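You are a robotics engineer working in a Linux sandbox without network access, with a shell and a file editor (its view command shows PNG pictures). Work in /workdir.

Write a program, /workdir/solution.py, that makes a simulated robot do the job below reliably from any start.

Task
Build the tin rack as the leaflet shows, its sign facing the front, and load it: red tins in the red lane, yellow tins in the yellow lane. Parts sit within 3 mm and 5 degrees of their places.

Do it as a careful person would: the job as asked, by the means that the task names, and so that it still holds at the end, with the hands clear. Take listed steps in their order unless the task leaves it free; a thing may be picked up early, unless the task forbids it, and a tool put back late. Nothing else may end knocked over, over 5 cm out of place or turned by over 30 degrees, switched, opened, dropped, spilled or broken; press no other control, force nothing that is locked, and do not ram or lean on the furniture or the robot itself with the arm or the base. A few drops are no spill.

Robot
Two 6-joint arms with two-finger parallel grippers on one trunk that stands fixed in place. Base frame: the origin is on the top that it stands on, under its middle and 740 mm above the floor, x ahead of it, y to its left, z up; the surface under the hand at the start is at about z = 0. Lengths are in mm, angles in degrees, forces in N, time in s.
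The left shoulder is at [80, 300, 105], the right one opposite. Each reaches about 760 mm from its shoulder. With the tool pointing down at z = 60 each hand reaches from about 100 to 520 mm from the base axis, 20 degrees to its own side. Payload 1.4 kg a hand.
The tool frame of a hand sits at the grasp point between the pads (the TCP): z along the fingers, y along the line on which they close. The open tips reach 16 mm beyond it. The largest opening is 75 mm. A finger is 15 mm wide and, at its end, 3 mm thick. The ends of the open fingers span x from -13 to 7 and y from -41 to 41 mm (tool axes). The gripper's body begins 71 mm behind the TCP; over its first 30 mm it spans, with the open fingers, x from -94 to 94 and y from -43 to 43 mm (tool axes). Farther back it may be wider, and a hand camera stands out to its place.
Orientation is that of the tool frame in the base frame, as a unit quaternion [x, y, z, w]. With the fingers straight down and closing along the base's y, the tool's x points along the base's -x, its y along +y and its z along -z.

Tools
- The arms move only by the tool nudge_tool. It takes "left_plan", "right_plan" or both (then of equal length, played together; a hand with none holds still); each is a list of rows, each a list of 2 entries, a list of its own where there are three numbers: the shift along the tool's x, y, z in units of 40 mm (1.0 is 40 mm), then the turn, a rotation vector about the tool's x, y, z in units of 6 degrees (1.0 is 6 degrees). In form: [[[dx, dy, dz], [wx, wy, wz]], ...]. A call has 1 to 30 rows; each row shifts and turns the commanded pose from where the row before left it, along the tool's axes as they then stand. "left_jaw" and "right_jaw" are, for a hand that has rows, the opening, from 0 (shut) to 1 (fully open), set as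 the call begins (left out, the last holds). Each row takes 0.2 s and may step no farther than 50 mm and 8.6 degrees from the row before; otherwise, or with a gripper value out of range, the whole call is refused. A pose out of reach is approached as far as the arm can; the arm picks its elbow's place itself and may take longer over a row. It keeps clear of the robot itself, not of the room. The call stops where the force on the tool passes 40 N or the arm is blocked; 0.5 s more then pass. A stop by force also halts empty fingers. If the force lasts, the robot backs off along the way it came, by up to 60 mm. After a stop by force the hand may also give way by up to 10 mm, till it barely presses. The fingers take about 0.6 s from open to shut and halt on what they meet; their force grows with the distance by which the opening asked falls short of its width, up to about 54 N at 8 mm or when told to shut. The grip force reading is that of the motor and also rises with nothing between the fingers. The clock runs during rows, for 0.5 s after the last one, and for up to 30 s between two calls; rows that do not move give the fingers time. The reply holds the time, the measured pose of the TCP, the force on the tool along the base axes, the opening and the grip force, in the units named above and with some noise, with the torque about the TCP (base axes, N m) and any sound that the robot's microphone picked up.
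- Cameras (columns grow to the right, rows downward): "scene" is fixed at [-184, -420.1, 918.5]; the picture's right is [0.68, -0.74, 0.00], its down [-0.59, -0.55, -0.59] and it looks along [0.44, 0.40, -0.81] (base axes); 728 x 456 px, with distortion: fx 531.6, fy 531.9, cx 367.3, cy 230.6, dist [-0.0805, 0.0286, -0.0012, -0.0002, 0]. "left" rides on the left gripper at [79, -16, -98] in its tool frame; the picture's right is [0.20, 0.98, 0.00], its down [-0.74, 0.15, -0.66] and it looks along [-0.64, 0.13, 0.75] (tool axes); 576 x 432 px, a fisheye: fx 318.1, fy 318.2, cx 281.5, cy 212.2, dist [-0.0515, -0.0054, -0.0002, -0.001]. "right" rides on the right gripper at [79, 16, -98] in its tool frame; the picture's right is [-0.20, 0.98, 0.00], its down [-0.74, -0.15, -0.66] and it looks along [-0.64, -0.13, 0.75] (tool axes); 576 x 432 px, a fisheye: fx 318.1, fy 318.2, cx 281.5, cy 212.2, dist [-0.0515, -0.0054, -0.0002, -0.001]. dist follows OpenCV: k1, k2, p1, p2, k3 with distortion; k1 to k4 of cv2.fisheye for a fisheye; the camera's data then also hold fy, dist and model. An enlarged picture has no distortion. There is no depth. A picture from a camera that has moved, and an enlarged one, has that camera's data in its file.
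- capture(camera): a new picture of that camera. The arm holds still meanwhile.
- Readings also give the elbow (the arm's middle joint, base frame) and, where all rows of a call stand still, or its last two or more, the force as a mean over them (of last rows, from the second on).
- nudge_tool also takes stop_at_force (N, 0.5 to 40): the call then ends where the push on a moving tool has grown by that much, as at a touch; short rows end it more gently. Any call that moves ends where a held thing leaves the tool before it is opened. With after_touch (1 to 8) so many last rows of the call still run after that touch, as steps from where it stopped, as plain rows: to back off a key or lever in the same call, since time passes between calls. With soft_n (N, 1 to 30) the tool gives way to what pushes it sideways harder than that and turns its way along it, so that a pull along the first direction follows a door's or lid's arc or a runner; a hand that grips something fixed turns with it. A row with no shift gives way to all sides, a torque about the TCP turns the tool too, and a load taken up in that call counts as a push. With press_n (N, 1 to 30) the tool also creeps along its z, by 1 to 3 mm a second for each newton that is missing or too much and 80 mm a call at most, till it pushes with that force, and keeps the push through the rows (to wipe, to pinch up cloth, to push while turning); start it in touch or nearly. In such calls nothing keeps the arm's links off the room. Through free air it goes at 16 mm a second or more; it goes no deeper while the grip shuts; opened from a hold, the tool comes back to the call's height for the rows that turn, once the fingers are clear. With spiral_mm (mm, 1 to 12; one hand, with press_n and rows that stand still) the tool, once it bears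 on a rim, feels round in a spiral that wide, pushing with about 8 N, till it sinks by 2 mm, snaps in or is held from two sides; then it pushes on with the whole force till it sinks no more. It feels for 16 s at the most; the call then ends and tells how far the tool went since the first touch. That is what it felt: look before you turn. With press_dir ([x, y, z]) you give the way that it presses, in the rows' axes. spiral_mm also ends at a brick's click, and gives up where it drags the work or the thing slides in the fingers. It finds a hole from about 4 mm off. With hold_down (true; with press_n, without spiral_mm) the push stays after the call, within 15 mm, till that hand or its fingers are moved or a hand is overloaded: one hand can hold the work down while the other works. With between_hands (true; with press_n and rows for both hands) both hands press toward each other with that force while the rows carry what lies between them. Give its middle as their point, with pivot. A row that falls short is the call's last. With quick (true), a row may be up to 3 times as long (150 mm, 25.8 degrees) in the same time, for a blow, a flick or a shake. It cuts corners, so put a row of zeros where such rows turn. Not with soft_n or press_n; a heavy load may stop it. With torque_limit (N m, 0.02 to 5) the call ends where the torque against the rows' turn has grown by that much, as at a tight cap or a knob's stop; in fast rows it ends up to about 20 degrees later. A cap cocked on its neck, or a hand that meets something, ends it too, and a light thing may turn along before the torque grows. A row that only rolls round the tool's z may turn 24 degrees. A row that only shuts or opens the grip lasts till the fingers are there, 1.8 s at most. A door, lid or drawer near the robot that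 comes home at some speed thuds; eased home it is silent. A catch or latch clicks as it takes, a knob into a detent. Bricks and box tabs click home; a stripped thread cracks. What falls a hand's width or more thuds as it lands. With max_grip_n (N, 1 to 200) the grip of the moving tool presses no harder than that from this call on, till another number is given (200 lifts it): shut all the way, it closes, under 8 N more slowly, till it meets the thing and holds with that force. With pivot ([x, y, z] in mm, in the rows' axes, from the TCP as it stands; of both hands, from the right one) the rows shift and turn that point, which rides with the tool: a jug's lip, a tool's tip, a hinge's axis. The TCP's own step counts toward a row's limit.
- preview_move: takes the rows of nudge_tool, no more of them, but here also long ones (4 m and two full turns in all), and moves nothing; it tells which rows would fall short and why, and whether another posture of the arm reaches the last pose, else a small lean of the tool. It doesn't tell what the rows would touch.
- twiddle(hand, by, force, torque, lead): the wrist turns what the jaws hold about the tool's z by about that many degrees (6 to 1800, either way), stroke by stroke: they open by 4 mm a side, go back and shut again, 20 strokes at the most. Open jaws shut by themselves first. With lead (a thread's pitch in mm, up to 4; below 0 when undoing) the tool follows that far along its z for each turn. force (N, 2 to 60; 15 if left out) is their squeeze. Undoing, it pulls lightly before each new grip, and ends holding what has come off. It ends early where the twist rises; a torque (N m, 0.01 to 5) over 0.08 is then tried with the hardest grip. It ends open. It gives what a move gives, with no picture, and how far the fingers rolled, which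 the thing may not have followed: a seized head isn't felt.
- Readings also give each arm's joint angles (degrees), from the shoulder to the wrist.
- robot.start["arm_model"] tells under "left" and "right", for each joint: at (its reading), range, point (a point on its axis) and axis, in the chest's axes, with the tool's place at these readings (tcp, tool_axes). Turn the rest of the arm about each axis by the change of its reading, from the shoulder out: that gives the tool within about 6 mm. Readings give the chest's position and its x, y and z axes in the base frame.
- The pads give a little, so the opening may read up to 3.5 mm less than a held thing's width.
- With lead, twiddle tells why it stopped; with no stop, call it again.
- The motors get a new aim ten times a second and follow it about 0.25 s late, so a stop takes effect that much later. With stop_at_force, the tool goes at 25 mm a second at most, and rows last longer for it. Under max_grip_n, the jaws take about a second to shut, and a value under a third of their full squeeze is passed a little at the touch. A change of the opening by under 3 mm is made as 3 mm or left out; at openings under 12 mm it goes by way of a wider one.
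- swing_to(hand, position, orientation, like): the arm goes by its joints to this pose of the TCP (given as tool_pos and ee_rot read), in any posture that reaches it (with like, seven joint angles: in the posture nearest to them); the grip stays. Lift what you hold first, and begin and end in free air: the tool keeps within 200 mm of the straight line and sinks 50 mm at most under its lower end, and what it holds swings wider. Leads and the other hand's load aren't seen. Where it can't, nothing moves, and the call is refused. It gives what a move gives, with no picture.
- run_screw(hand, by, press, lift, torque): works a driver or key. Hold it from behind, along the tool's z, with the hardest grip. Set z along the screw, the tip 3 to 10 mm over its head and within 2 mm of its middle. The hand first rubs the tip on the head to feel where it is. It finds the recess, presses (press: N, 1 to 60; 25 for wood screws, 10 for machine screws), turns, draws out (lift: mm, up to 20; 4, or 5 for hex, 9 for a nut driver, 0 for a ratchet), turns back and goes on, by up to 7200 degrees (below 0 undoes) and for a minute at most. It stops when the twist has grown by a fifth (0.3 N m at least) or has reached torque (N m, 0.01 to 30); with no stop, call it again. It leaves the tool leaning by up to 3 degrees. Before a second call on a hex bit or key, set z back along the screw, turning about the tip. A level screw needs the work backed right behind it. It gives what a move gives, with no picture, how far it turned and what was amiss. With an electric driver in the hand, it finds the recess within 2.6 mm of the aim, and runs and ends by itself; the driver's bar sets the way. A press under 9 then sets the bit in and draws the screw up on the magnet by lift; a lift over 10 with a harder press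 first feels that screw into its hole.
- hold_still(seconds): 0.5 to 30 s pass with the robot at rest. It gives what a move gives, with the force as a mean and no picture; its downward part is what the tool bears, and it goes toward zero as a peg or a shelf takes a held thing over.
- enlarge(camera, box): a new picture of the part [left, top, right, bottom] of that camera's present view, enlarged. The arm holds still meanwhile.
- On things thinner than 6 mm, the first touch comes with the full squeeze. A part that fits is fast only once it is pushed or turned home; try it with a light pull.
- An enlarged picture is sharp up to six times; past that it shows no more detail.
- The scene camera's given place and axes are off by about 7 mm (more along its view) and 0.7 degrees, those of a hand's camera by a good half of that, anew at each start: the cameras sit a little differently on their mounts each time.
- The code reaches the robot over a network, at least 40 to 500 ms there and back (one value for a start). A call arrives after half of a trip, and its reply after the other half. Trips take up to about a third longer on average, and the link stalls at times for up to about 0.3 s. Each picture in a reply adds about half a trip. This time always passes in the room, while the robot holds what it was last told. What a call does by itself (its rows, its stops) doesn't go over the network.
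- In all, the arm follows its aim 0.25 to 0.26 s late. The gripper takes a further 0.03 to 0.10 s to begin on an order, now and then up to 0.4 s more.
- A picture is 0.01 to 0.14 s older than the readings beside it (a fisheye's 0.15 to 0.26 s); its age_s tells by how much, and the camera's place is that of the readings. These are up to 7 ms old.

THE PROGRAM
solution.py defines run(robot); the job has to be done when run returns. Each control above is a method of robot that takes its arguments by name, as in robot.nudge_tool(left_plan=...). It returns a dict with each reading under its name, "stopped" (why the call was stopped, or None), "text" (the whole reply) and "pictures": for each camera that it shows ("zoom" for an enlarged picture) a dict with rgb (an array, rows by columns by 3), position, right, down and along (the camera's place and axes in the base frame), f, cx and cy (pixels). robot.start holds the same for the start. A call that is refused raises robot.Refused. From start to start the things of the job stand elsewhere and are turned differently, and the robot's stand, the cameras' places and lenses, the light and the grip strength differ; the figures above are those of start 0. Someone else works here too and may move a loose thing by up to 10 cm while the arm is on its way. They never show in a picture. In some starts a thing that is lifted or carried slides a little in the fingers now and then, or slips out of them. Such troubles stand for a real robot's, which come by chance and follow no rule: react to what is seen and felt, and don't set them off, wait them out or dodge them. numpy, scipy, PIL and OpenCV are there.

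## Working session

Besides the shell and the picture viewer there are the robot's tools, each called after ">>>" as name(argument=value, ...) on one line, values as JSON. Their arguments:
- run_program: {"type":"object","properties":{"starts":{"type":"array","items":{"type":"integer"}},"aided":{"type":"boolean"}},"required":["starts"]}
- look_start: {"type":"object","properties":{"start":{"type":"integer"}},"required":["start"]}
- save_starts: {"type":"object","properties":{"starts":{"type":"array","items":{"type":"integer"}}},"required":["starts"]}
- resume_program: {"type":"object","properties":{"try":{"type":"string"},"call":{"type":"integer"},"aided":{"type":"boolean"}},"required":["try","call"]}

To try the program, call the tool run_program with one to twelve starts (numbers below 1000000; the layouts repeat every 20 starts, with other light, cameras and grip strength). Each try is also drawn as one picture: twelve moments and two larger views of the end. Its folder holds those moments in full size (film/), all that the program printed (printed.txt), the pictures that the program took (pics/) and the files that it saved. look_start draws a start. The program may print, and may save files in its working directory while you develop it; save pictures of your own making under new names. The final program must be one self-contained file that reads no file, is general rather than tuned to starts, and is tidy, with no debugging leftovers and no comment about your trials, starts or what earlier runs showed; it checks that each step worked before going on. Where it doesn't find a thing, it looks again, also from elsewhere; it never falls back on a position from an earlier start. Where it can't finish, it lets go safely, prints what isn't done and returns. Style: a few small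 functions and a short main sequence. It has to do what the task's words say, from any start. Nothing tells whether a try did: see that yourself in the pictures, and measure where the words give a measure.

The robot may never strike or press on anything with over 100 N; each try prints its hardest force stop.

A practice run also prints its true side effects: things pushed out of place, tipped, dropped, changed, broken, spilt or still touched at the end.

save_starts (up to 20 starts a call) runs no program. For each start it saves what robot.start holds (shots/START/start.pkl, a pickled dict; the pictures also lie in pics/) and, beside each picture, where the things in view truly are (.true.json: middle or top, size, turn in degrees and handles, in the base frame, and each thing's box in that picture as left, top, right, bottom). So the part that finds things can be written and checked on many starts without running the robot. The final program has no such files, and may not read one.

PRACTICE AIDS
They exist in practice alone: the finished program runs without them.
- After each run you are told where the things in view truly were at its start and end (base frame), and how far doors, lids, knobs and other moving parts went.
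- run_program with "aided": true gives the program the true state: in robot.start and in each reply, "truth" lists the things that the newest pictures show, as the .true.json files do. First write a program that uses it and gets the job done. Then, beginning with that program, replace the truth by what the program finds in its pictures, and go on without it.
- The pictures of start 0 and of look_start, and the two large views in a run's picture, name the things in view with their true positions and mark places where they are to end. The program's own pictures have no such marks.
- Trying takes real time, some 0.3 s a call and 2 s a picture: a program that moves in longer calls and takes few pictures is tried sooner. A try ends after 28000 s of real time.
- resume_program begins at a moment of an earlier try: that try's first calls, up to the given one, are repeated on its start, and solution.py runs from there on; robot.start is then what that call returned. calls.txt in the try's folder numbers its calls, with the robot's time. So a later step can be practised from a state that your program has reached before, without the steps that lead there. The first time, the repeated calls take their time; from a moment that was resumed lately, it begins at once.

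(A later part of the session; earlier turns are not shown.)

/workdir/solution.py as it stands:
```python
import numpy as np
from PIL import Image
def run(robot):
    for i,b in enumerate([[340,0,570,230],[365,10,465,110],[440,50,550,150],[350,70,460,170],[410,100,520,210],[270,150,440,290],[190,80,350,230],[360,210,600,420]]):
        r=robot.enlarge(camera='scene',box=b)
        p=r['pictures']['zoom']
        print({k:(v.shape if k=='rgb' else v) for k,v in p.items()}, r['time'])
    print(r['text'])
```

View /workdir/v/m0.png

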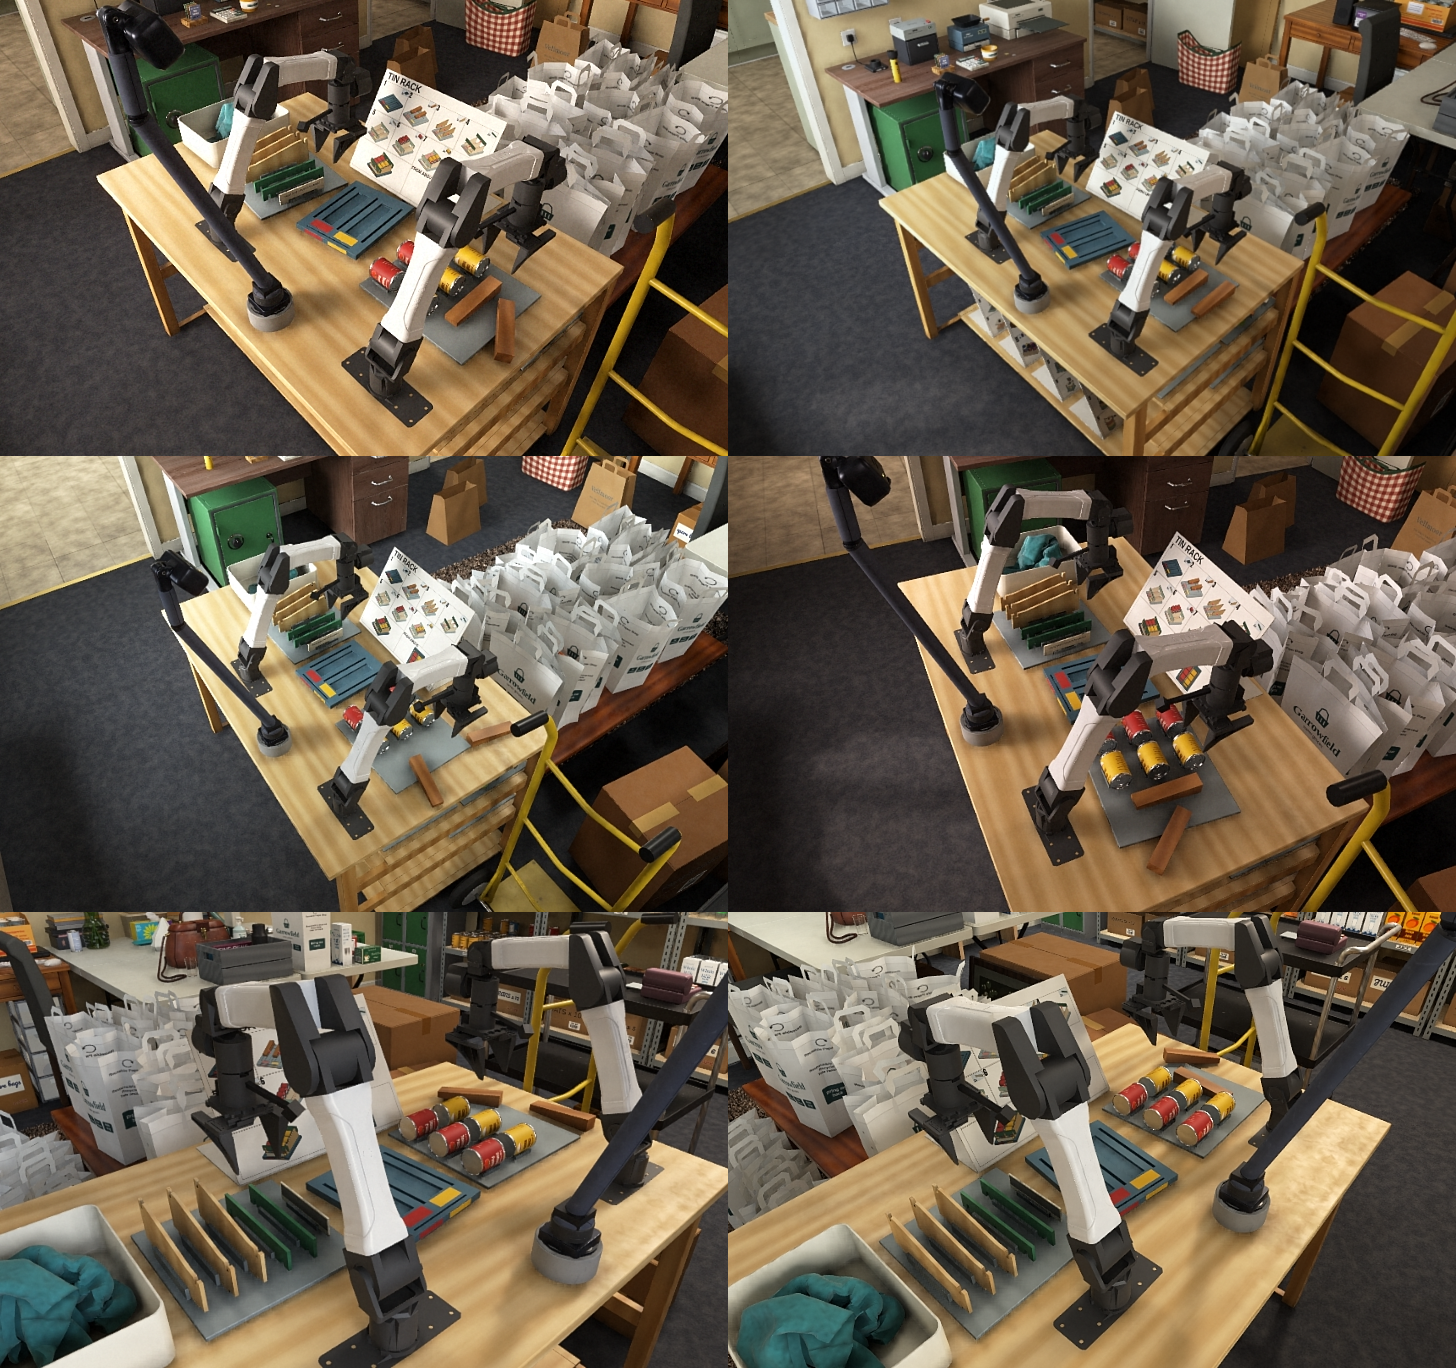

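```bash
cd /workdir; sed -i "s/, r\['time'\])/)/" solution.py; grep -v 'paste tin' v/all.txt | sed -n '70,400p' | grep -v 'cross bar'
```

```text
    lane wall [295.0, 429.0, 51.0] [6.0, 210.0, 83.0] -90.0 0
    lane wall [295.0, 383.0, 51.0] [6.0, 210.0, 83.0] -90.0 0
    lane ramp [280.0, -305.0, 25.0] [34.0, 152.0, 32.0] -88.0 0
    lane ramp [384.0, -416.0, 22.0] [34.0, 152.0, 32.0] -41.0 6
    rack sign [295.0, 245.0, 27.0] [140.0, 3.0, 36.0] 0.0 0
    plywood parts board [295.0, 360.0, 15.0] [270.0, 280.0, 29.0] -90.0 0
== 7 [-326.5  553.3 1207.9] [ 0.4633 -0.3447 -0.8164] 566.0 (456, 728, 3) [396.7, 296.0, 126.7] [397.6, -295.5, 124.4] [0.0, -0.1, 105.0] [60.0, 300.0, -40.9]
    tin rack base [339.0, 28.0, 11.0] [200.0, 244.0, 21.0] 104.0 0
    lane wall [307.0, 433.0, 51.0] [6.0, 210.0, 83.0] -91.0 0
    lane wall [307.0, 387.0, 51.0] [6.0, 210.0, 83.0] -91.0 0
    lane wall [306.0, 341.0, 51.0] [6.0, 210.0, 83.0] -91.0 0
    lane ramp [381.0, -493.0, 16.0] [34.0, 152.0, 32.0] 59.0 0
    lane ramp [348.0, -356.0, 25.0] [34.0, 152.0, 32.0] 97.0 0
    rack sign [303.0, 203.0, 27.0] [140.0, 3.0, 36.0] -1.0 0
    tin board [345.0, -270.0, 9.0] [310.0, 280.0, 17.0] -90.0 0
== 8 [ -292.8 -1207.6  1208.7] [ 0.3512  0.6782 -0.6455] 566.0 (456, 728, 3) [396.9, 295.3, 127.3] [392.8, -295.2, 127.6] [-0.2, -0.0, 105.1] [60.0, 300.0, -40.9]
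    tin rack base [284.0, 118.0, 11.0] [200.0, 244.0, 21.0] -84.0 0
    lane wall [292.0, 523.0, 51.0] [6.0, 210.0, 83.0] -88.0 0
    lane wall [293.0, 477.0, 51.0] [6.0, 210.0, 83.0] -88.0 0
    lane wall [295.0, 431.0, 51.0] [6.0, 210.0, 83.0] -88.0 0
    lane ramp [551.0, -302.0, 16.0] [34.0, 152.0, 32.0] 11.0 0
    lane ramp [267.0, -355.0, 22.0] [34.0, 152.0, 32.0] 47.0 6
    rack sign [299.0, 293.0, 27.0] [140.0, 3.0, 36.0] 2.0 0
    plywood parts board [296.0, 408.0, 15.0] [270.0, 280.0, 29.0] -88.0 0
== 9 [ -69.7 -834.9 1067.6] [ 0.322   0.6041 -0.729 ] 566.0 (456, 728, 3) [396.9, 295.9, 125.4] [397.0, -295.7, 124.1] [0.1, 0.1, 105.1] [60.0, 300.0, -40.9]
    tin rack base [338.0, 67.0, 11.0] [200.0, 244.0, 21.0] -95.0 0
    lane wall [340.0, 483.0, 51.0] [6.0, 210.0, 83.0] -91.0 0
    lane wall [339.0, 437.0, 51.0] [6.0, 210.0, 83.0] -91.0 0
    lane wall [339.0, 391.0, 51.0] [6.0, 210.0, 83.0] -91.0 0
    lane ramp [356.0, -312.0, 25.0] [34.0, 152.0, 32.0] 88.0 0
    lane ramp [538.0, -351.0, 21.0] [34.0, 152.0, 32.0] 84.0 4
    rack sign [337.0, 253.0, 27.0] [140.0, 3.0, 36.0] -1.0 0
    plywood parts board [338.0, 368.0, 15.0] [270.0, 280.0, 29.0] -91.0 0
== 10 [-170.9  690.1 1154.4] [ 0.3334 -0.4906 -0.8051] 566.0 (456, 728, 3) [396.9, 295.5, 112.1] [396.8, -295.5, 124.2] [-0.0, -0.1, 105.1] [60.0, 300.0, -40.9]
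    tin rack base [323.0, 0.0, 11.0] [200.0, 244.0, 21.0] -83.0 0
    lane wall [342.0, 420.0, 51.0] [6.0, 210.0, 83.0] -89.0 0
    lane wall [343.0, 374.0, 51.0] [6.0, 210.0, 83.0] -89.0 0
    lane wall [344.0, 328.0, 51.0] [6.0, 210.0, 83.0] -89.0 0
    lane ramp [314.0, -375.0, 25.0] [34.0, 152.0, 32.0] -95.0 0
    lane ramp [346.0, -490.0, 22.0] [34.0, 152.0, 32.0] 172.0 6
    rack sign [346.0, 190.0, 27.0] [140.0, 3.0, 36.0] 1.0 0
    plywood parts board [344.0, 305.0, 15.0] [270.0, 280.0, 29.0] -89.0 0
== 11 [-162.6 1040.9  853.3] [ 0.2965 -0.7587 -0.5801] 566.0 (456, 728, 3) [396.0, 295.5, 120.8] [396.3, -295.4, 124.1] [-0.1, 0.1, 105.1] [60.0, 300.0, -40.9]
    tin rack base [366.0, 44.0, 11.0] [200.0, 244.0, 21.0] 91.0 0
    lane wall [299.0, 431.0, 51.0] [6.0, 210.0, 83.0] -91.0 0
    lane wall [299.0, 385.0, 51.0] [6.0, 210.0, 83.0] -91.0 0
    lane wall [298.0, 339.0, 51.0] [6.0, 210.0, 83.0] -91.0 0
    lane ramp [157.0, -111.0, 16.0] [34.0, 152.0, 32.0] -13.0 0
    lane ramp [324.0, -382.0, 25.0] [34.0, 152.0, 32.0] -83.0 0
    rack sign [296.0, 201.0, 27.0] [140.0, 3.0, 36.0] -1.0 0
    tin board [337.0, -311.0, 9.0] [310.0, 280.0, 17.0] -92.0 0
== 12 [-258.6  635.7 1212.8] [ 0.3978 -0.3741 -0.8377] 566.0 (456, 728, 3) [396.5, 295.9, 129.9] [398.1, -296.0, 123.9] [0.1, 0.1, 105.0] [60.0, 300.0, -40.9]
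    tin rack base [295.0, 117.0, 11.0] [200.0, 244.0, 21.0] -94.0 0
    lane wall [275.0, 528.0, 51.0] [6.0, 210.0, 83.0] -84.0 0
    lane wall [280.0, 482.0, 51.0] [6.0, 210.0, 83.0] -84.0 0
    lane wall [285.0, 436.0, 51.0] [6.0, 210.0, 83.0] -84.0 0
    lane ramp [540.0, -306.0, 16.0] [34.0, 152.0, 32.0] 107.0 0
    lane ramp [270.0, -385.0, 16.0] [34.0, 152.0, 32.0] 70.0 0
    rack sign [300.0, 299.0, 27.0] [140.0, 3.0, 36.0] 6.0 0
    plywood parts board [287.0, 413.0, 15.0] [270.0, 280.0, 29.0] -84.0 0
== 13 [-234.9  543.9 1246. ] [ 0.3439 -0.3705 -0.8628] 566.0 (456, 728, 3) [397.6, 295.2, 127.2] [398.5, -295.9, 124.1] [-0.1, -0.0, 105.0] [60.0, 300.0, -40.9]
    tin rack base [269.0, 31.0, 11.0] [200.0, 244.0, 21.0] -87.0 0
    lane wall [297.0, 422.0, 51.0] [6.0, 210.0, 83.0] -94.0 0
    lane wall [294.0, 376.0, 51.0] [6.0, 210.0, 83.0] -94.0 0
    lane wall [291.0, 331.0, 51.0] [6.0, 210.0, 83.0] -94.0 0
    lane ramp [298.0, -335.0, 25.0] [34.0, 152.0, 32.0] -91.0 0
    lane ramp [234.0, -488.0, 16.0] [34.0, 152.0, 32.0] -108.0 0
    rack sign [282.0, 193.0, 27.0] [140.0, 3.0, 36.0] -4.0 0
    tin board [299.0, -267.0, 9.0] [310.0, 280.0, 17.0] -91.0 0
== 14 [-114.8  542.5 1208.4] [ 0.3384 -0.441  -0.8312] 519.7 (456, 728, 3) [397.7, 296.2, 117.6] [396.7, -295.9, 124.4] [0.2, -0.1, 105.0] [60.0, 300.0, -40.9]
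    tin rack base [359.0, -20.0, 11.0] [200.0, 244.0, 21.0] -87.0 0
    lane wall [332.0, 381.0, 51.0] [6.0, 210.0, 83.0] -97.0 0
    lane wall [327.0, 335.0, 51.0] [6.0, 210.0, 83.0] -97.0 0
    lane wall [321.0, 289.0, 51.0] [6.0, 210.0, 83.0] -97.0 0
    lane ramp [605.0, -347.0, 16.0] [34.0, 152.0, 32.0] 63.0 0
    lane ramp [292.0, -474.0, 25.0] [34.0, 152.0, 32.0] 84.0 0
    rack sign [305.0, 152.0, 27.0] [140.0, 3.0, 36.0] -7.0 0
    plywood parts board [318.0, 266.0, 15.0] [270.0, 280.0, 29.0] -97.0 0
== 15 [ -84.1 -682.   854.3] [ 0.4385  0.5859 -0.6815] 549.7 (456, 728, 3) [396.8, 296.0, 127.2] [397.6, -295.3, 124.2] [-0.1, 0.0, 105.0] [60.0, 300.0, -40.9]
    tin rack base [295.0, 28.0, 11.0] [200.0, 244.0, 21.0] 5.0 0
    lane wall [345.0, 425.0, 51.0] [6.0, 210.0, 83.0] -90.0 0
    lane wall [345.0, 379.0, 51.0] [6.0, 210.0, 83.0] -90.0 0
    lane wall [345.0, 333.0, 51.0] [6.0, 210.0, 83.0] -90.0 0
    lane ramp [345.0, -338.0, 25.0] [34.0, 152.0, 32.0] -90.0 0
    lane ramp [469.0, -447.0, 23.0] [34.0, 152.0, 32.0] -30.0 6
    rack sign [345.0, 195.0, 27.0] [140.0, 3.0, 36.0] 0.0 0
    plywood parts board [345.0, 310.0, 15.0] [270.0, 280.0, 29.0] -90.0 0
== 16 [-178.1 -643.4 1182. ] [ 0.3116  0.4863 -0.8164] 566.0 (456, 728, 3) [398.6, 295.4, 117.1] [398.0, -295.9, 123.7] [0.1, 0.0, 105.0] [60.0, 300.0, -40.9]
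    tin rack base [319.0, 102.0, 11.0] [200.0, 244.0, 21.0] -86.0 0
    lane wall [309.0, 519.0, 51.0] [6.0, 210.0, 83.0] -81.0 0
    lane wall [316.0, 473.0, 51.0] [6.0, 210.0, 83.0] -81.0 0
    lane wall [324.0, 428.0, 51.0] [6.0, 210.0, 83.0] -81.0 0
    lane ramp [339.0, -251.0, 25.0] [34.0, 152.0, 32.0] -89.0 0
    lane ramp [270.0, -366.0, 22.0] [34.0, 152.0, 32.0] -136.0 6
    rack sign [345.0, 291.0, 27.0] [140.0, 3.0, 36.0] 9.0 0
    plywood parts board [327.0, 405.0, 15.0] [270.0, 280.0, 29.0] -81.0 0
== 17 [-444.1 -738.5 1059.4] [ 0.5289  0.4872 -0.695 ] 566.0 (456, 728, 3) [397.6, 295.9, 122.1] [395.5, -295.9, 125.3] [-0.0, 0.1, 104.9] [60.0, 300.0, -40.9]
    tin rack base [350.0, 41.0, 11.0] [200.0, 244.0, 21.0] -96.0 0
    lane wall [306.0, 429.0, 51.0] [6.0, 210.0, 83.0] -87.0 0
    lane wall [308.0, 383.0, 51.0] [6.0, 210.0, 83.0] -87.0 0
    lane wall [310.0, 337.0, 51.0] [6.0, 210.0, 83.0] -87.0 0
    lane ramp [250.0, -404.0, 25.0] [34.0, 152.0, 32.0] -156.0 0
    lane ramp [354.0, -453.0, 23.0] [34.0, 152.0, 32.0] 165.0 5
    rack sign [317.0, 199.0, 27.0] [140.0, 3.0, 36.0] 3.0 0
    tin board [321.0, -276.0, 9.0] [310.0, 280.0, 17.0] -87.0 0
== 18 [-112.4  680.7 1221.4] [ 0.2864 -0.4599 -0.8405] 566.0 (456, 728, 3) [396.2, 295.4, 121.4] [396.3, -295.8, 125.0] [-0.0, 0.2, 105.0] [60.0, 300.0, -40.9]
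    tin rack base [349.0, 35.0, 11.0] [200.0, 244.0, 21.0] -82.0 0
    lane wall [345.0, 425.0, 51.0] [6.0, 210.0, 83.0] -90.0 0
    lane wall [345.0, 379.0, 51.0] [6.0, 210.0, 83.0] -90.0 0
    lane wall [345.0, 333.0, 51.0] [6.0, 210.0, 83.0] -90.0 0
    lane ramp [334.0, -355.0, 25.0] [34.0, 152.0, 32.0] -90.0 0
    lane ramp [460.0, -455.0, 23.0] [34.0, 152.0, 32.0] 66.0 9
    rack sign [345.0, 195.0, 27.0] [140.0, 3.0, 36.0] 0.0 0
    plywood parts board [345.0, 310.0, 15.0] [270.0, 280.0, 29.0] -90.0 0
== 19 [-104.  -770.  1138.8] [ 0.2875  0.574  -0.7667] 566.0 (456, 728, 3) [397.1, 296.2, 126.1] [396.6, -295.7, 124.6] [-0.0, -0.2, 105.0] [60.0, 300.0, -40.9]
    tin rack base [330.0, 139.0, 11.0] [200.0, 244.0, 21.0] -89.0 0
    lane wall [307.0, 524.0, 51.0] [6.0, 210.0, 83.0] -95.0 0
    lane wall [303.0, 478.0, 51.0] [6.0, 210.0, 83.0] -95.0 0
    lane wall [299.0, 432.0, 51.0] [6.0, 210.0, 83.0] -95.0 0
    lane ramp [322.0, -233.0, 25.0] [34.0, 152.0, 32.0] -97.0 0
    lane ramp [386.0, -351.0, 23.0] [34.0, 152.0, 32.0] 40.0 6
    rack sign [288.0, 295.0, 27.0] [140.0, 3.0, 36.0] -5.0 0
    tin board [330.0, -165.0, 9.0] [310.0, 280.0, 17.0] -97.0 0
```

>>> run_program(starts=[0])

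```text
start 0: the program ran to its end; ended at 4 s after 8 calls; force stops 0; side effects: none; picture: runs/003_start0/film.png
truly, at the start (base frame, mm): tin rack base middle [318.0, 66.0, 11.0], turned -94.0 degrees; lane wall middle [310.0, 468.0, 51.0], turned -99.0 degrees; lane wall middle [303.0, 423.0, 51.0], turned -99.0 degrees; lane wall middle [296.0, 377.0, 51.0], turned -99.0 degrees; cross bar middle [289.0, 332.0, 27.0], turned -9.0 degrees; cross bar middle [282.0, 286.0, 27.0], turned -9.0 degrees; lane ramp middle [279.0, -310.0, 25.0], turned 80.0 degrees; lane ramp middle [317.0, -409.0, 25.0], turned 47.0 degrees; tomato paste tin middle [255.0, -119.0, 36.0], turned -101.0 degrees; tomato paste tin middle [341.0, -137.0, 36.0], turned -101.0 degrees; tomato paste tin middle [428.0, -155.0, 36.0], turned -101.0 degrees; chilli paste tin middle [235.0, -217.0, 36.0], turned -101.0 degrees; chilli paste tin middle [321.0, -235.0, 36.0], turned -101.0 degrees; chilli paste tin middle [407.0, -253.0, 36.0], turned -101.0 degrees; rack sign middle [275.0, 241.0, 27.0], turned -9.0 degrees; tin board middle [318.0, -248.0, 9.0], turned -102.0 degrees
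truly, at the end (base frame, mm): tin rack base middle [318.0, 66.0, 11.0], turned -94.0 degrees; lane wall middle [310.0, 468.0, 51.0], turned -99.0 degrees; lane wall middle [303.0, 423.0, 51.0], turned -99.0 degrees; lane wall middle [296.0, 377.0, 51.0], turned -99.0 degrees; cross bar middle [289.0, 332.0, 27.0], turned -9.0 degrees; cross bar middle [282.0, 286.0, 27.0], turned -9.0 degrees; lane ramp middle [279.0, -310.0, 25.0], turned 80.0 degrees; lane ramp middle [317.0, -409.0, 25.0], turned 47.0 degrees; tomato paste tin middle [255.0, -119.0, 36.0], turned -101.0 degrees; tomato paste tin middle [341.0, -137.0, 36.0], turned -101.0 degrees; tomato paste tin middle [428.0, -155.0, 36.0], turned -101.0 degrees; chilli paste tin middle [235.0, -217.0, 36.0], turned -101.0 degrees; chilli paste tin middle [321.0, -235.0, 36.0], turned -101.0 degrees; chilli paste tin middle [407.0, -253.0, 36.0], turned -101.0 degrees; rack sign middle [275.0, 241.0, 27.0], turned -9.0 degrees; tin board middle [318.0, -248.0, 9.0], turned -102.0 degrees
{'position': array([-184. , -420.1,  918.5]), 'right': array([ 0.6755, -0.7374,  0.    ]), 'down': array([-0.595 , -0.5451, -0.5906]), 'along': array([ 0.4355,  0.3989, -0.807 ]), 'f': 1024.1, 'cx': 190.5, 'cy': 454.3, 'age_s': 0.018, 'rgb': (453, 728, 3)}
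{'position': array([-184. , -420.1,  918.5]), 'right': array([ 0.6755, -0.7374,  0.    ]), 'down': array([-0.595 , -0.5451, -0.5906]), 'along': array([ 0.4355,  0.3989, -0.807 ]), 'f': 2347.1, 'cx': 150.0, 'cy': 987.2, 'age_s': 0.023, 'rgb': (453, 728, 3)}
{'position': array([-184. , -420.1,  918.5]), 'right': array([ 0.6755, -0.7374,  0.    ]), 'down': array([-0.595 , -0.5451, -0.5906]), 'along': array([ 0.4355,  0.3989, -0.807 ]), 'f': 2347.1, 'cx': -207.6, 'cy': 810.0, 'age_s': 0.025, 'rgb': (453, 728, 3)}
{'position': array([-184. , -420.1,  918.5]), 'right': array([ 0.6755, -0.7374,  0.    ]), 'down': array([-0.595 , -0.5451, -0.5906]), 'along': array([ 0.4355,  0.3989, -0.807 ]), 'f': 2380.5, 'cx': 193.5, 'cy': 724.6, 'age_s': 0.03, 'rgb': (453, 728, 3)}
{'position': array([-184. , -420.1,  918.5]), 'right': array([ 0.6755, -0.7374,  0.    ]), 'down': array([-0.595 , -0.5451, -0.5906]), 'along': array([ 0.4355,  0.3989, -0.807 ]), 'f': 2168.0, 'cx': -37.9, 'cy': 537.4, 'age_s': 0.045, 'rgb': (453, 728, 3)}
{'position': array([-184. , -420.1,  918.5]), 'right': array([ 0.6755, -0.7374,  0.    ]), 'down': array([-0.595 , -0.5451, -0.5906]), 'along': array([ 0.4355,  0.3989, -0.807 ]), 'f': 1715.0, 'cx': 403.9, 'cy': 260.8, 'age_s': 0.016, 'rgb': (453, 728, 3)}
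{'position': array([-184. , -420.1,  918.5]), 'right': array([ 0.6755, -0.7374,  0.    ]), 'down': array([-0.595 , -0.5451, -0.5906]), 'along': array([ 0.4355,  0.3989, -0.807 ]), 'f': 1585.7, 'cx': 657.8, 'cy': 454.8, 'age_s': 0.031, 'rgb': (453, 728, 3)}
{'position': array([-184. , -420.1,  918.5]), 'right': array([ 0.6755, -0.7374,  0.    ]), 'down': array([-0.595 , -0.5451, -0.5906]), 'along': array([ 0.4355,  0.3989, -0.807 ]), 'f': 1120.3, 'cx': 120.2, 'cy': 43.7, 'age_s': 0.043, 'rgb': (453, 728, 3)}
2.11 times; it has an f, cx and cy of its own
```

View /workdir/v/m1.png

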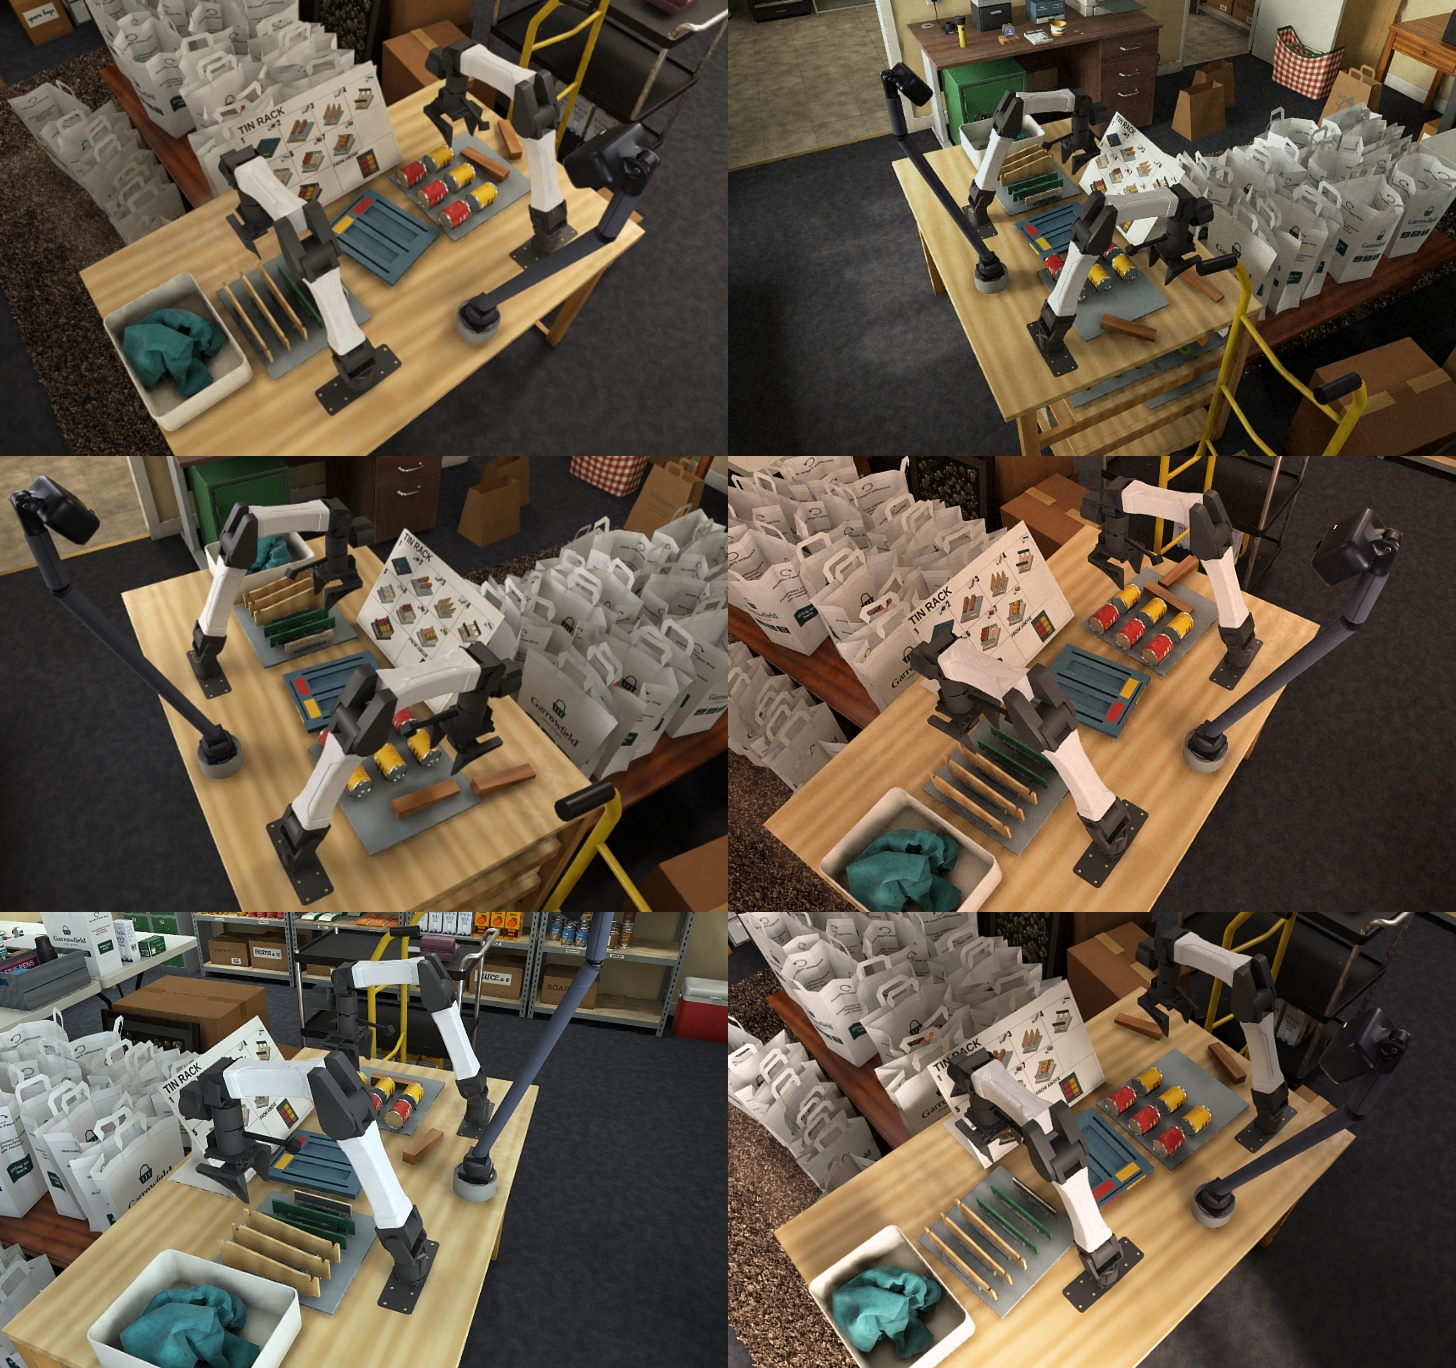

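View /workdir/v/m2.png

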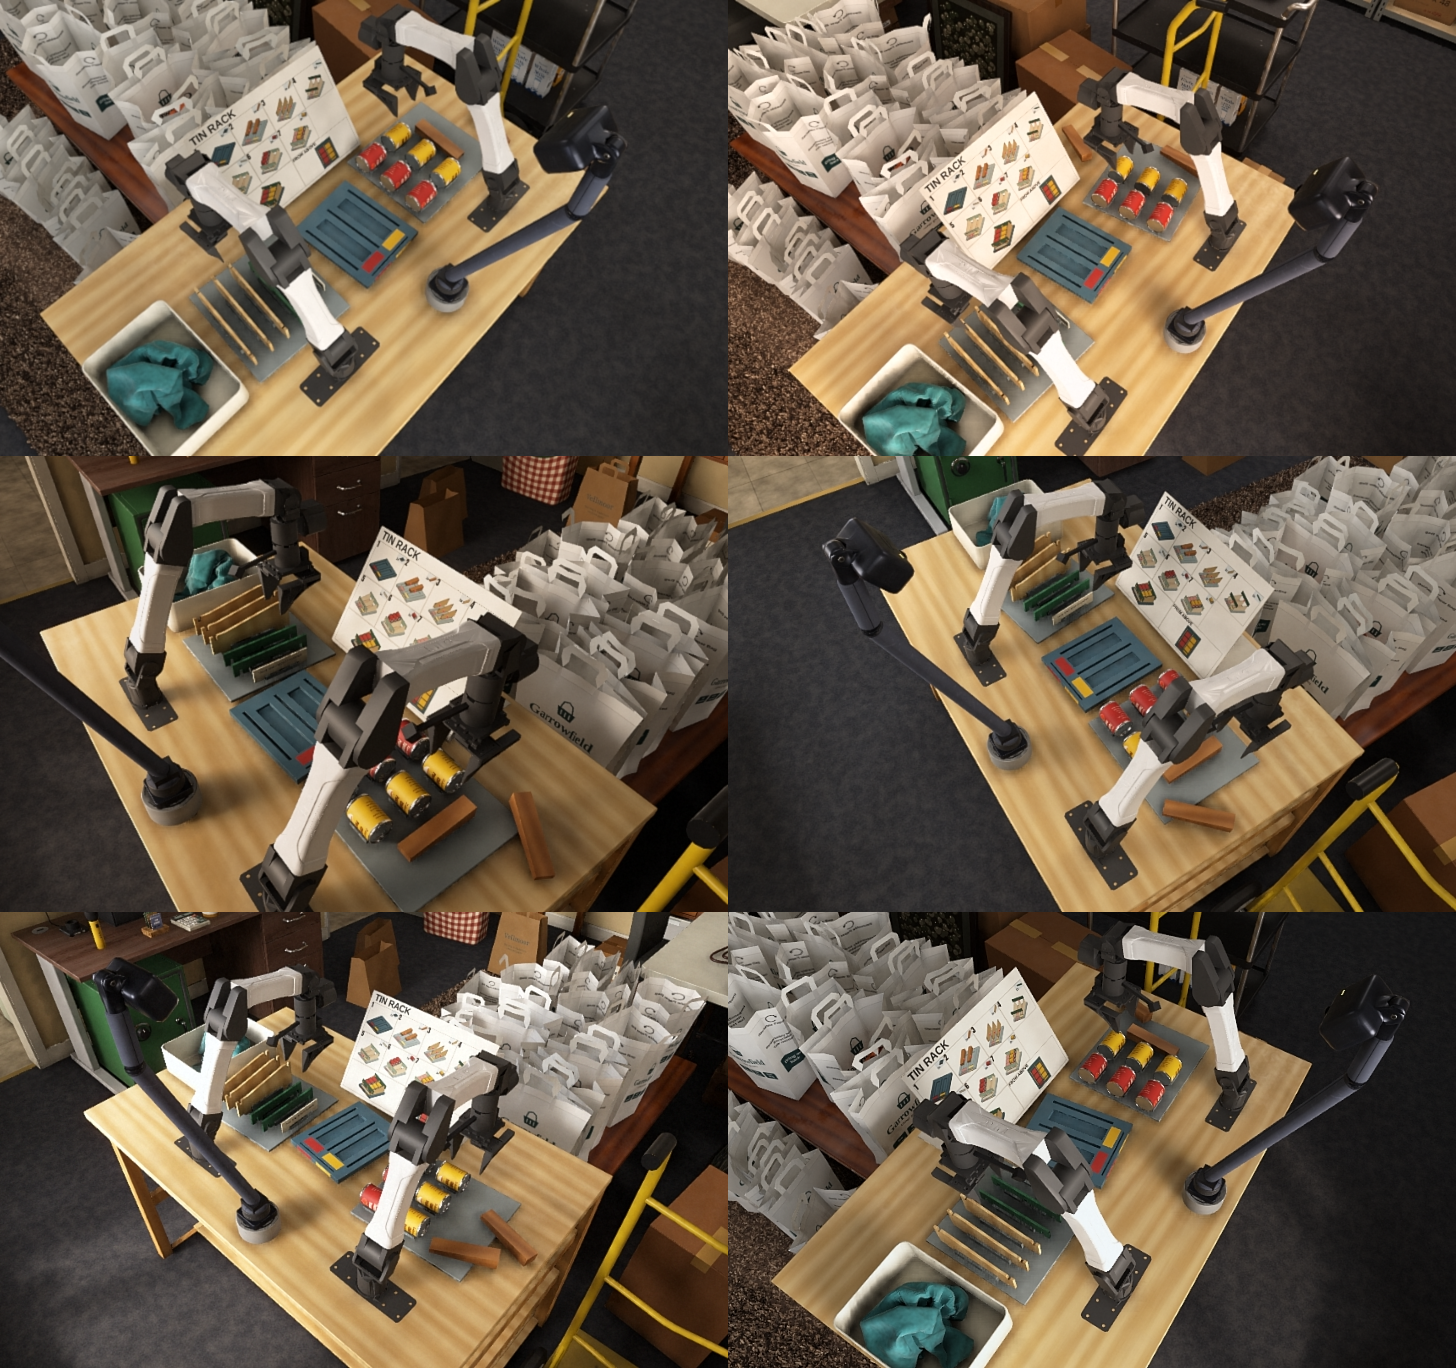

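```bash
cd /workdir; ls runs/003_start0 runs/003_start0/*/ ; cat runs/003_start0/calls.txt; python3 -c "
import cv2, numpy as np, glob
f=sorted(glob.glob('runs/003_start0/pics/*zoom*.png')); print(f)
ims=[cv2.imread(x) for x in f]
cv2.imwrite('v/a.png',np.vstack([np.hstack(ims[1:3]),np.hstack(ims[3:5])]))
cv2.imwrite('v/b.png',np.vstack([np.hstack([ims[0],ims[5]]),np.hstack(ims[6:8])]))
"
```

```text
runs/003_start0:
calls.txt
film
film.png
pics
printed.txt
solution.py

runs/003_start0/film/:
00_0s.png
01_0s.png
02_0s.png
03_0s.png
04_0s.png
05_0s.png
06_4s.png
07_4s.png
08_4s.png
09_4s.png
10_4s.png
11_4s.png

runs/003_start0/pics/:
000_left.json
000_left.png
000_right.json
000_right.png
000_scene.json
000_scene.png
001_zoom.json
001_zoom.png
002_zoom.json
002_zoom.png
003_zoom.json
003_zoom.png
004_zoom.json
004_zoom.png
005_zoom.json
005_zoom.png
006_zoom.json
006_zoom.png
007_zoom.json
007_zoom.png
008_zoom.json
008_zoom.png
1 0.2 s enlarge
2 0.7 s enlarge
3 1.2 s enlarge
4 1.6 s enlarge
5 2.1 s enlarge
6 2.6 s enlarge
7 3.1 s enlarge
8 3.6 s enlarge
['runs/003_start0/pics/001_zoom.png', 'runs/003_start0/pics/002_zoom.png', 'runs/003_start0/pics/003_zoom.png', 'runs/003_start0/pics/004_zoom.png', 'runs/003_start0/pics/005_zoom.png', 'runs/003_start0/pics/006_zoom.png', 'runs/003_start0/pics/007_zoom.png', 'runs/003_start0/pics/008_zoom.png']
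```

View /workdir/v/a.png

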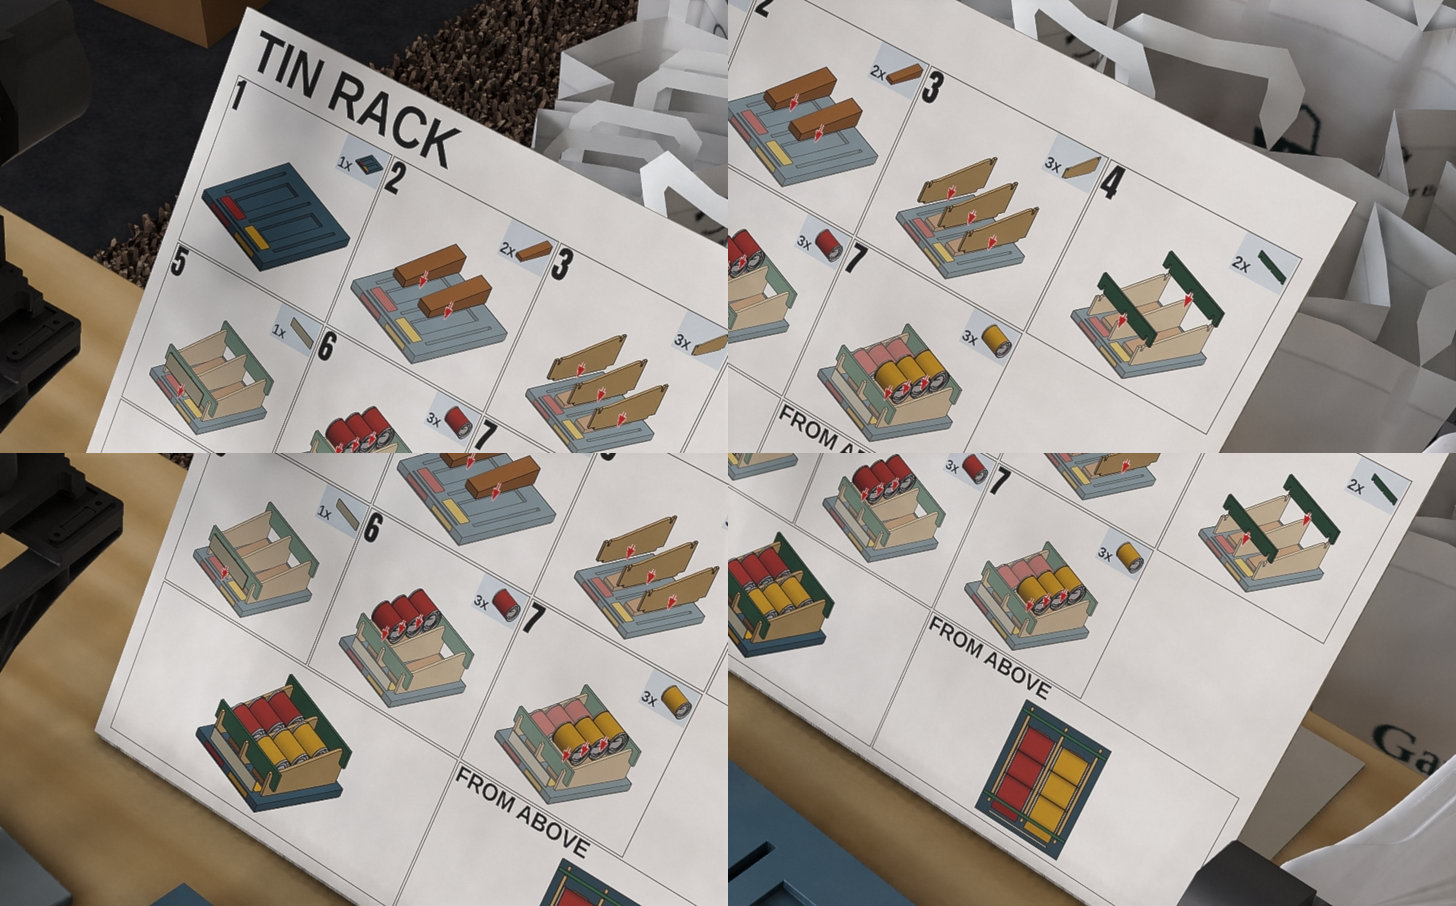

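View /workdir/v/b.png

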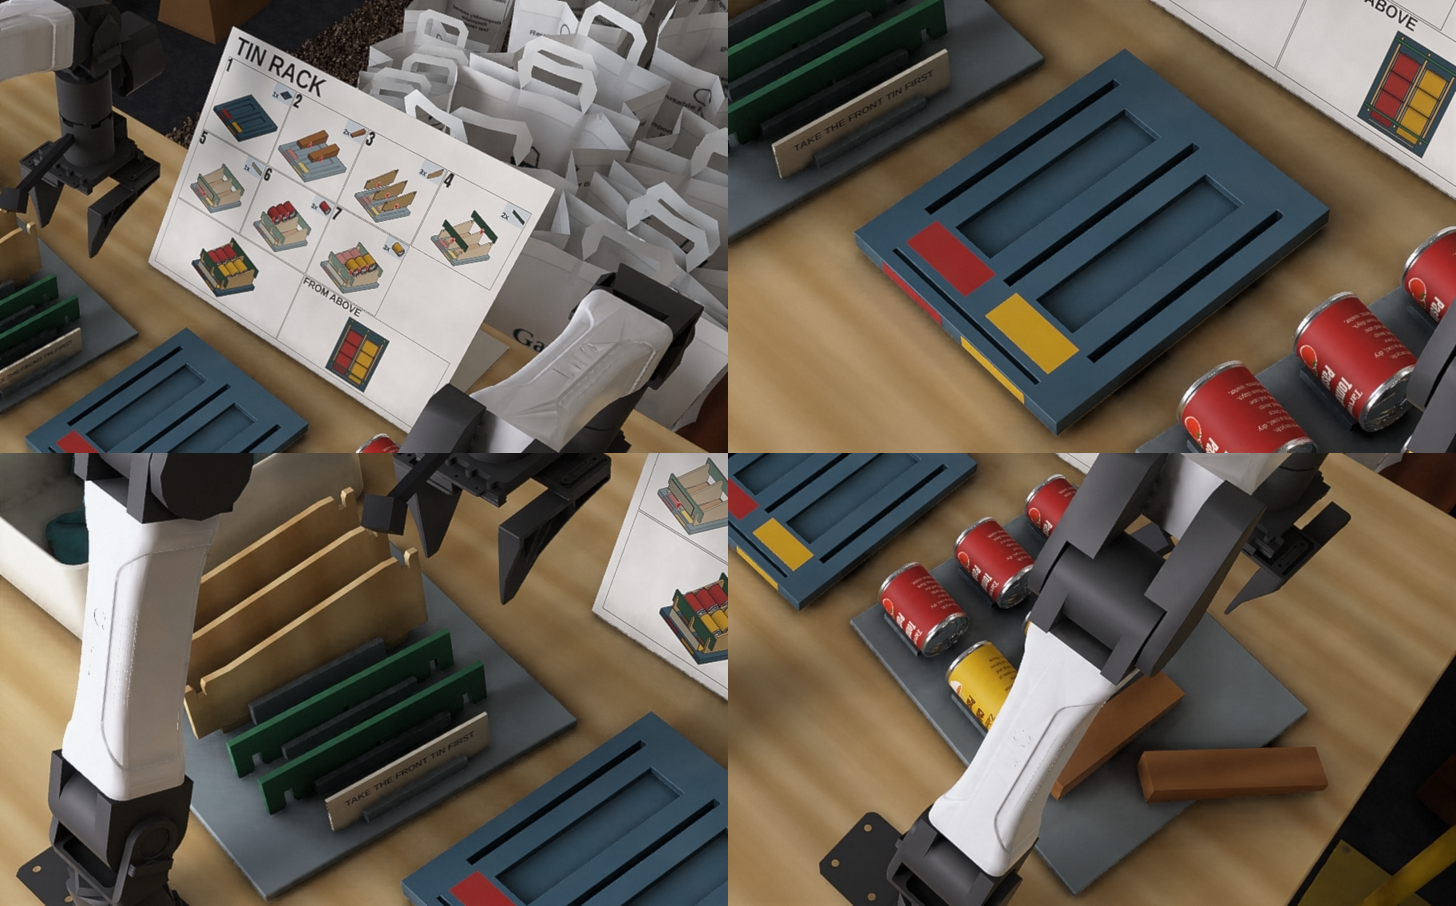

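>>> look_start(start=15)

```text
time: 0.0
left_tool_pos: [396.8, 296.0, 127.2]
left_ee_rot: [-0.001, 1.0, -0.003, -0.004]
left_wrist_force: [0.0, -0.4, 0.2]
left_wrist_torque: [0.03, 0.02, -0.04]
left_finger_gap: 75.0
left_finger_force: 0.0
left_joint angles: [0.5, 25.0, 0.0, 73.6, 81.9, 89.7, 0.5]
left_elbow: [190.9, 298.9, 344.0]
right_tool_pos: [397.6, -295.3, 124.2]
right_ee_rot: [0.001, 1.0, 0.004, -0.007]
right_wrist_force: [-0.7, 0.0, 0.5]
right_wrist_torque: [0.0, -0.02, 0.02]
right_finger_gap: 75.0
right_finger_force: 0.1
right_joint angles: [0.5, 25.5, 0.0, 73.6, 81.7, 89.5, 0.6]
right_elbow: [194.0, -299.2, 343.1]
chest position: [-0.1, 0.0, 105.0]
chest axes: [[1.0, 0.0, 0.0], [0.0, 1.0, 0.0], [0.0, 0.0, 1.0]]
pictures: runs/004_start15/pics/000_scene.png, runs/004_start15/pics/000_right.png, runs/004_start15/pics/000_left.png
```

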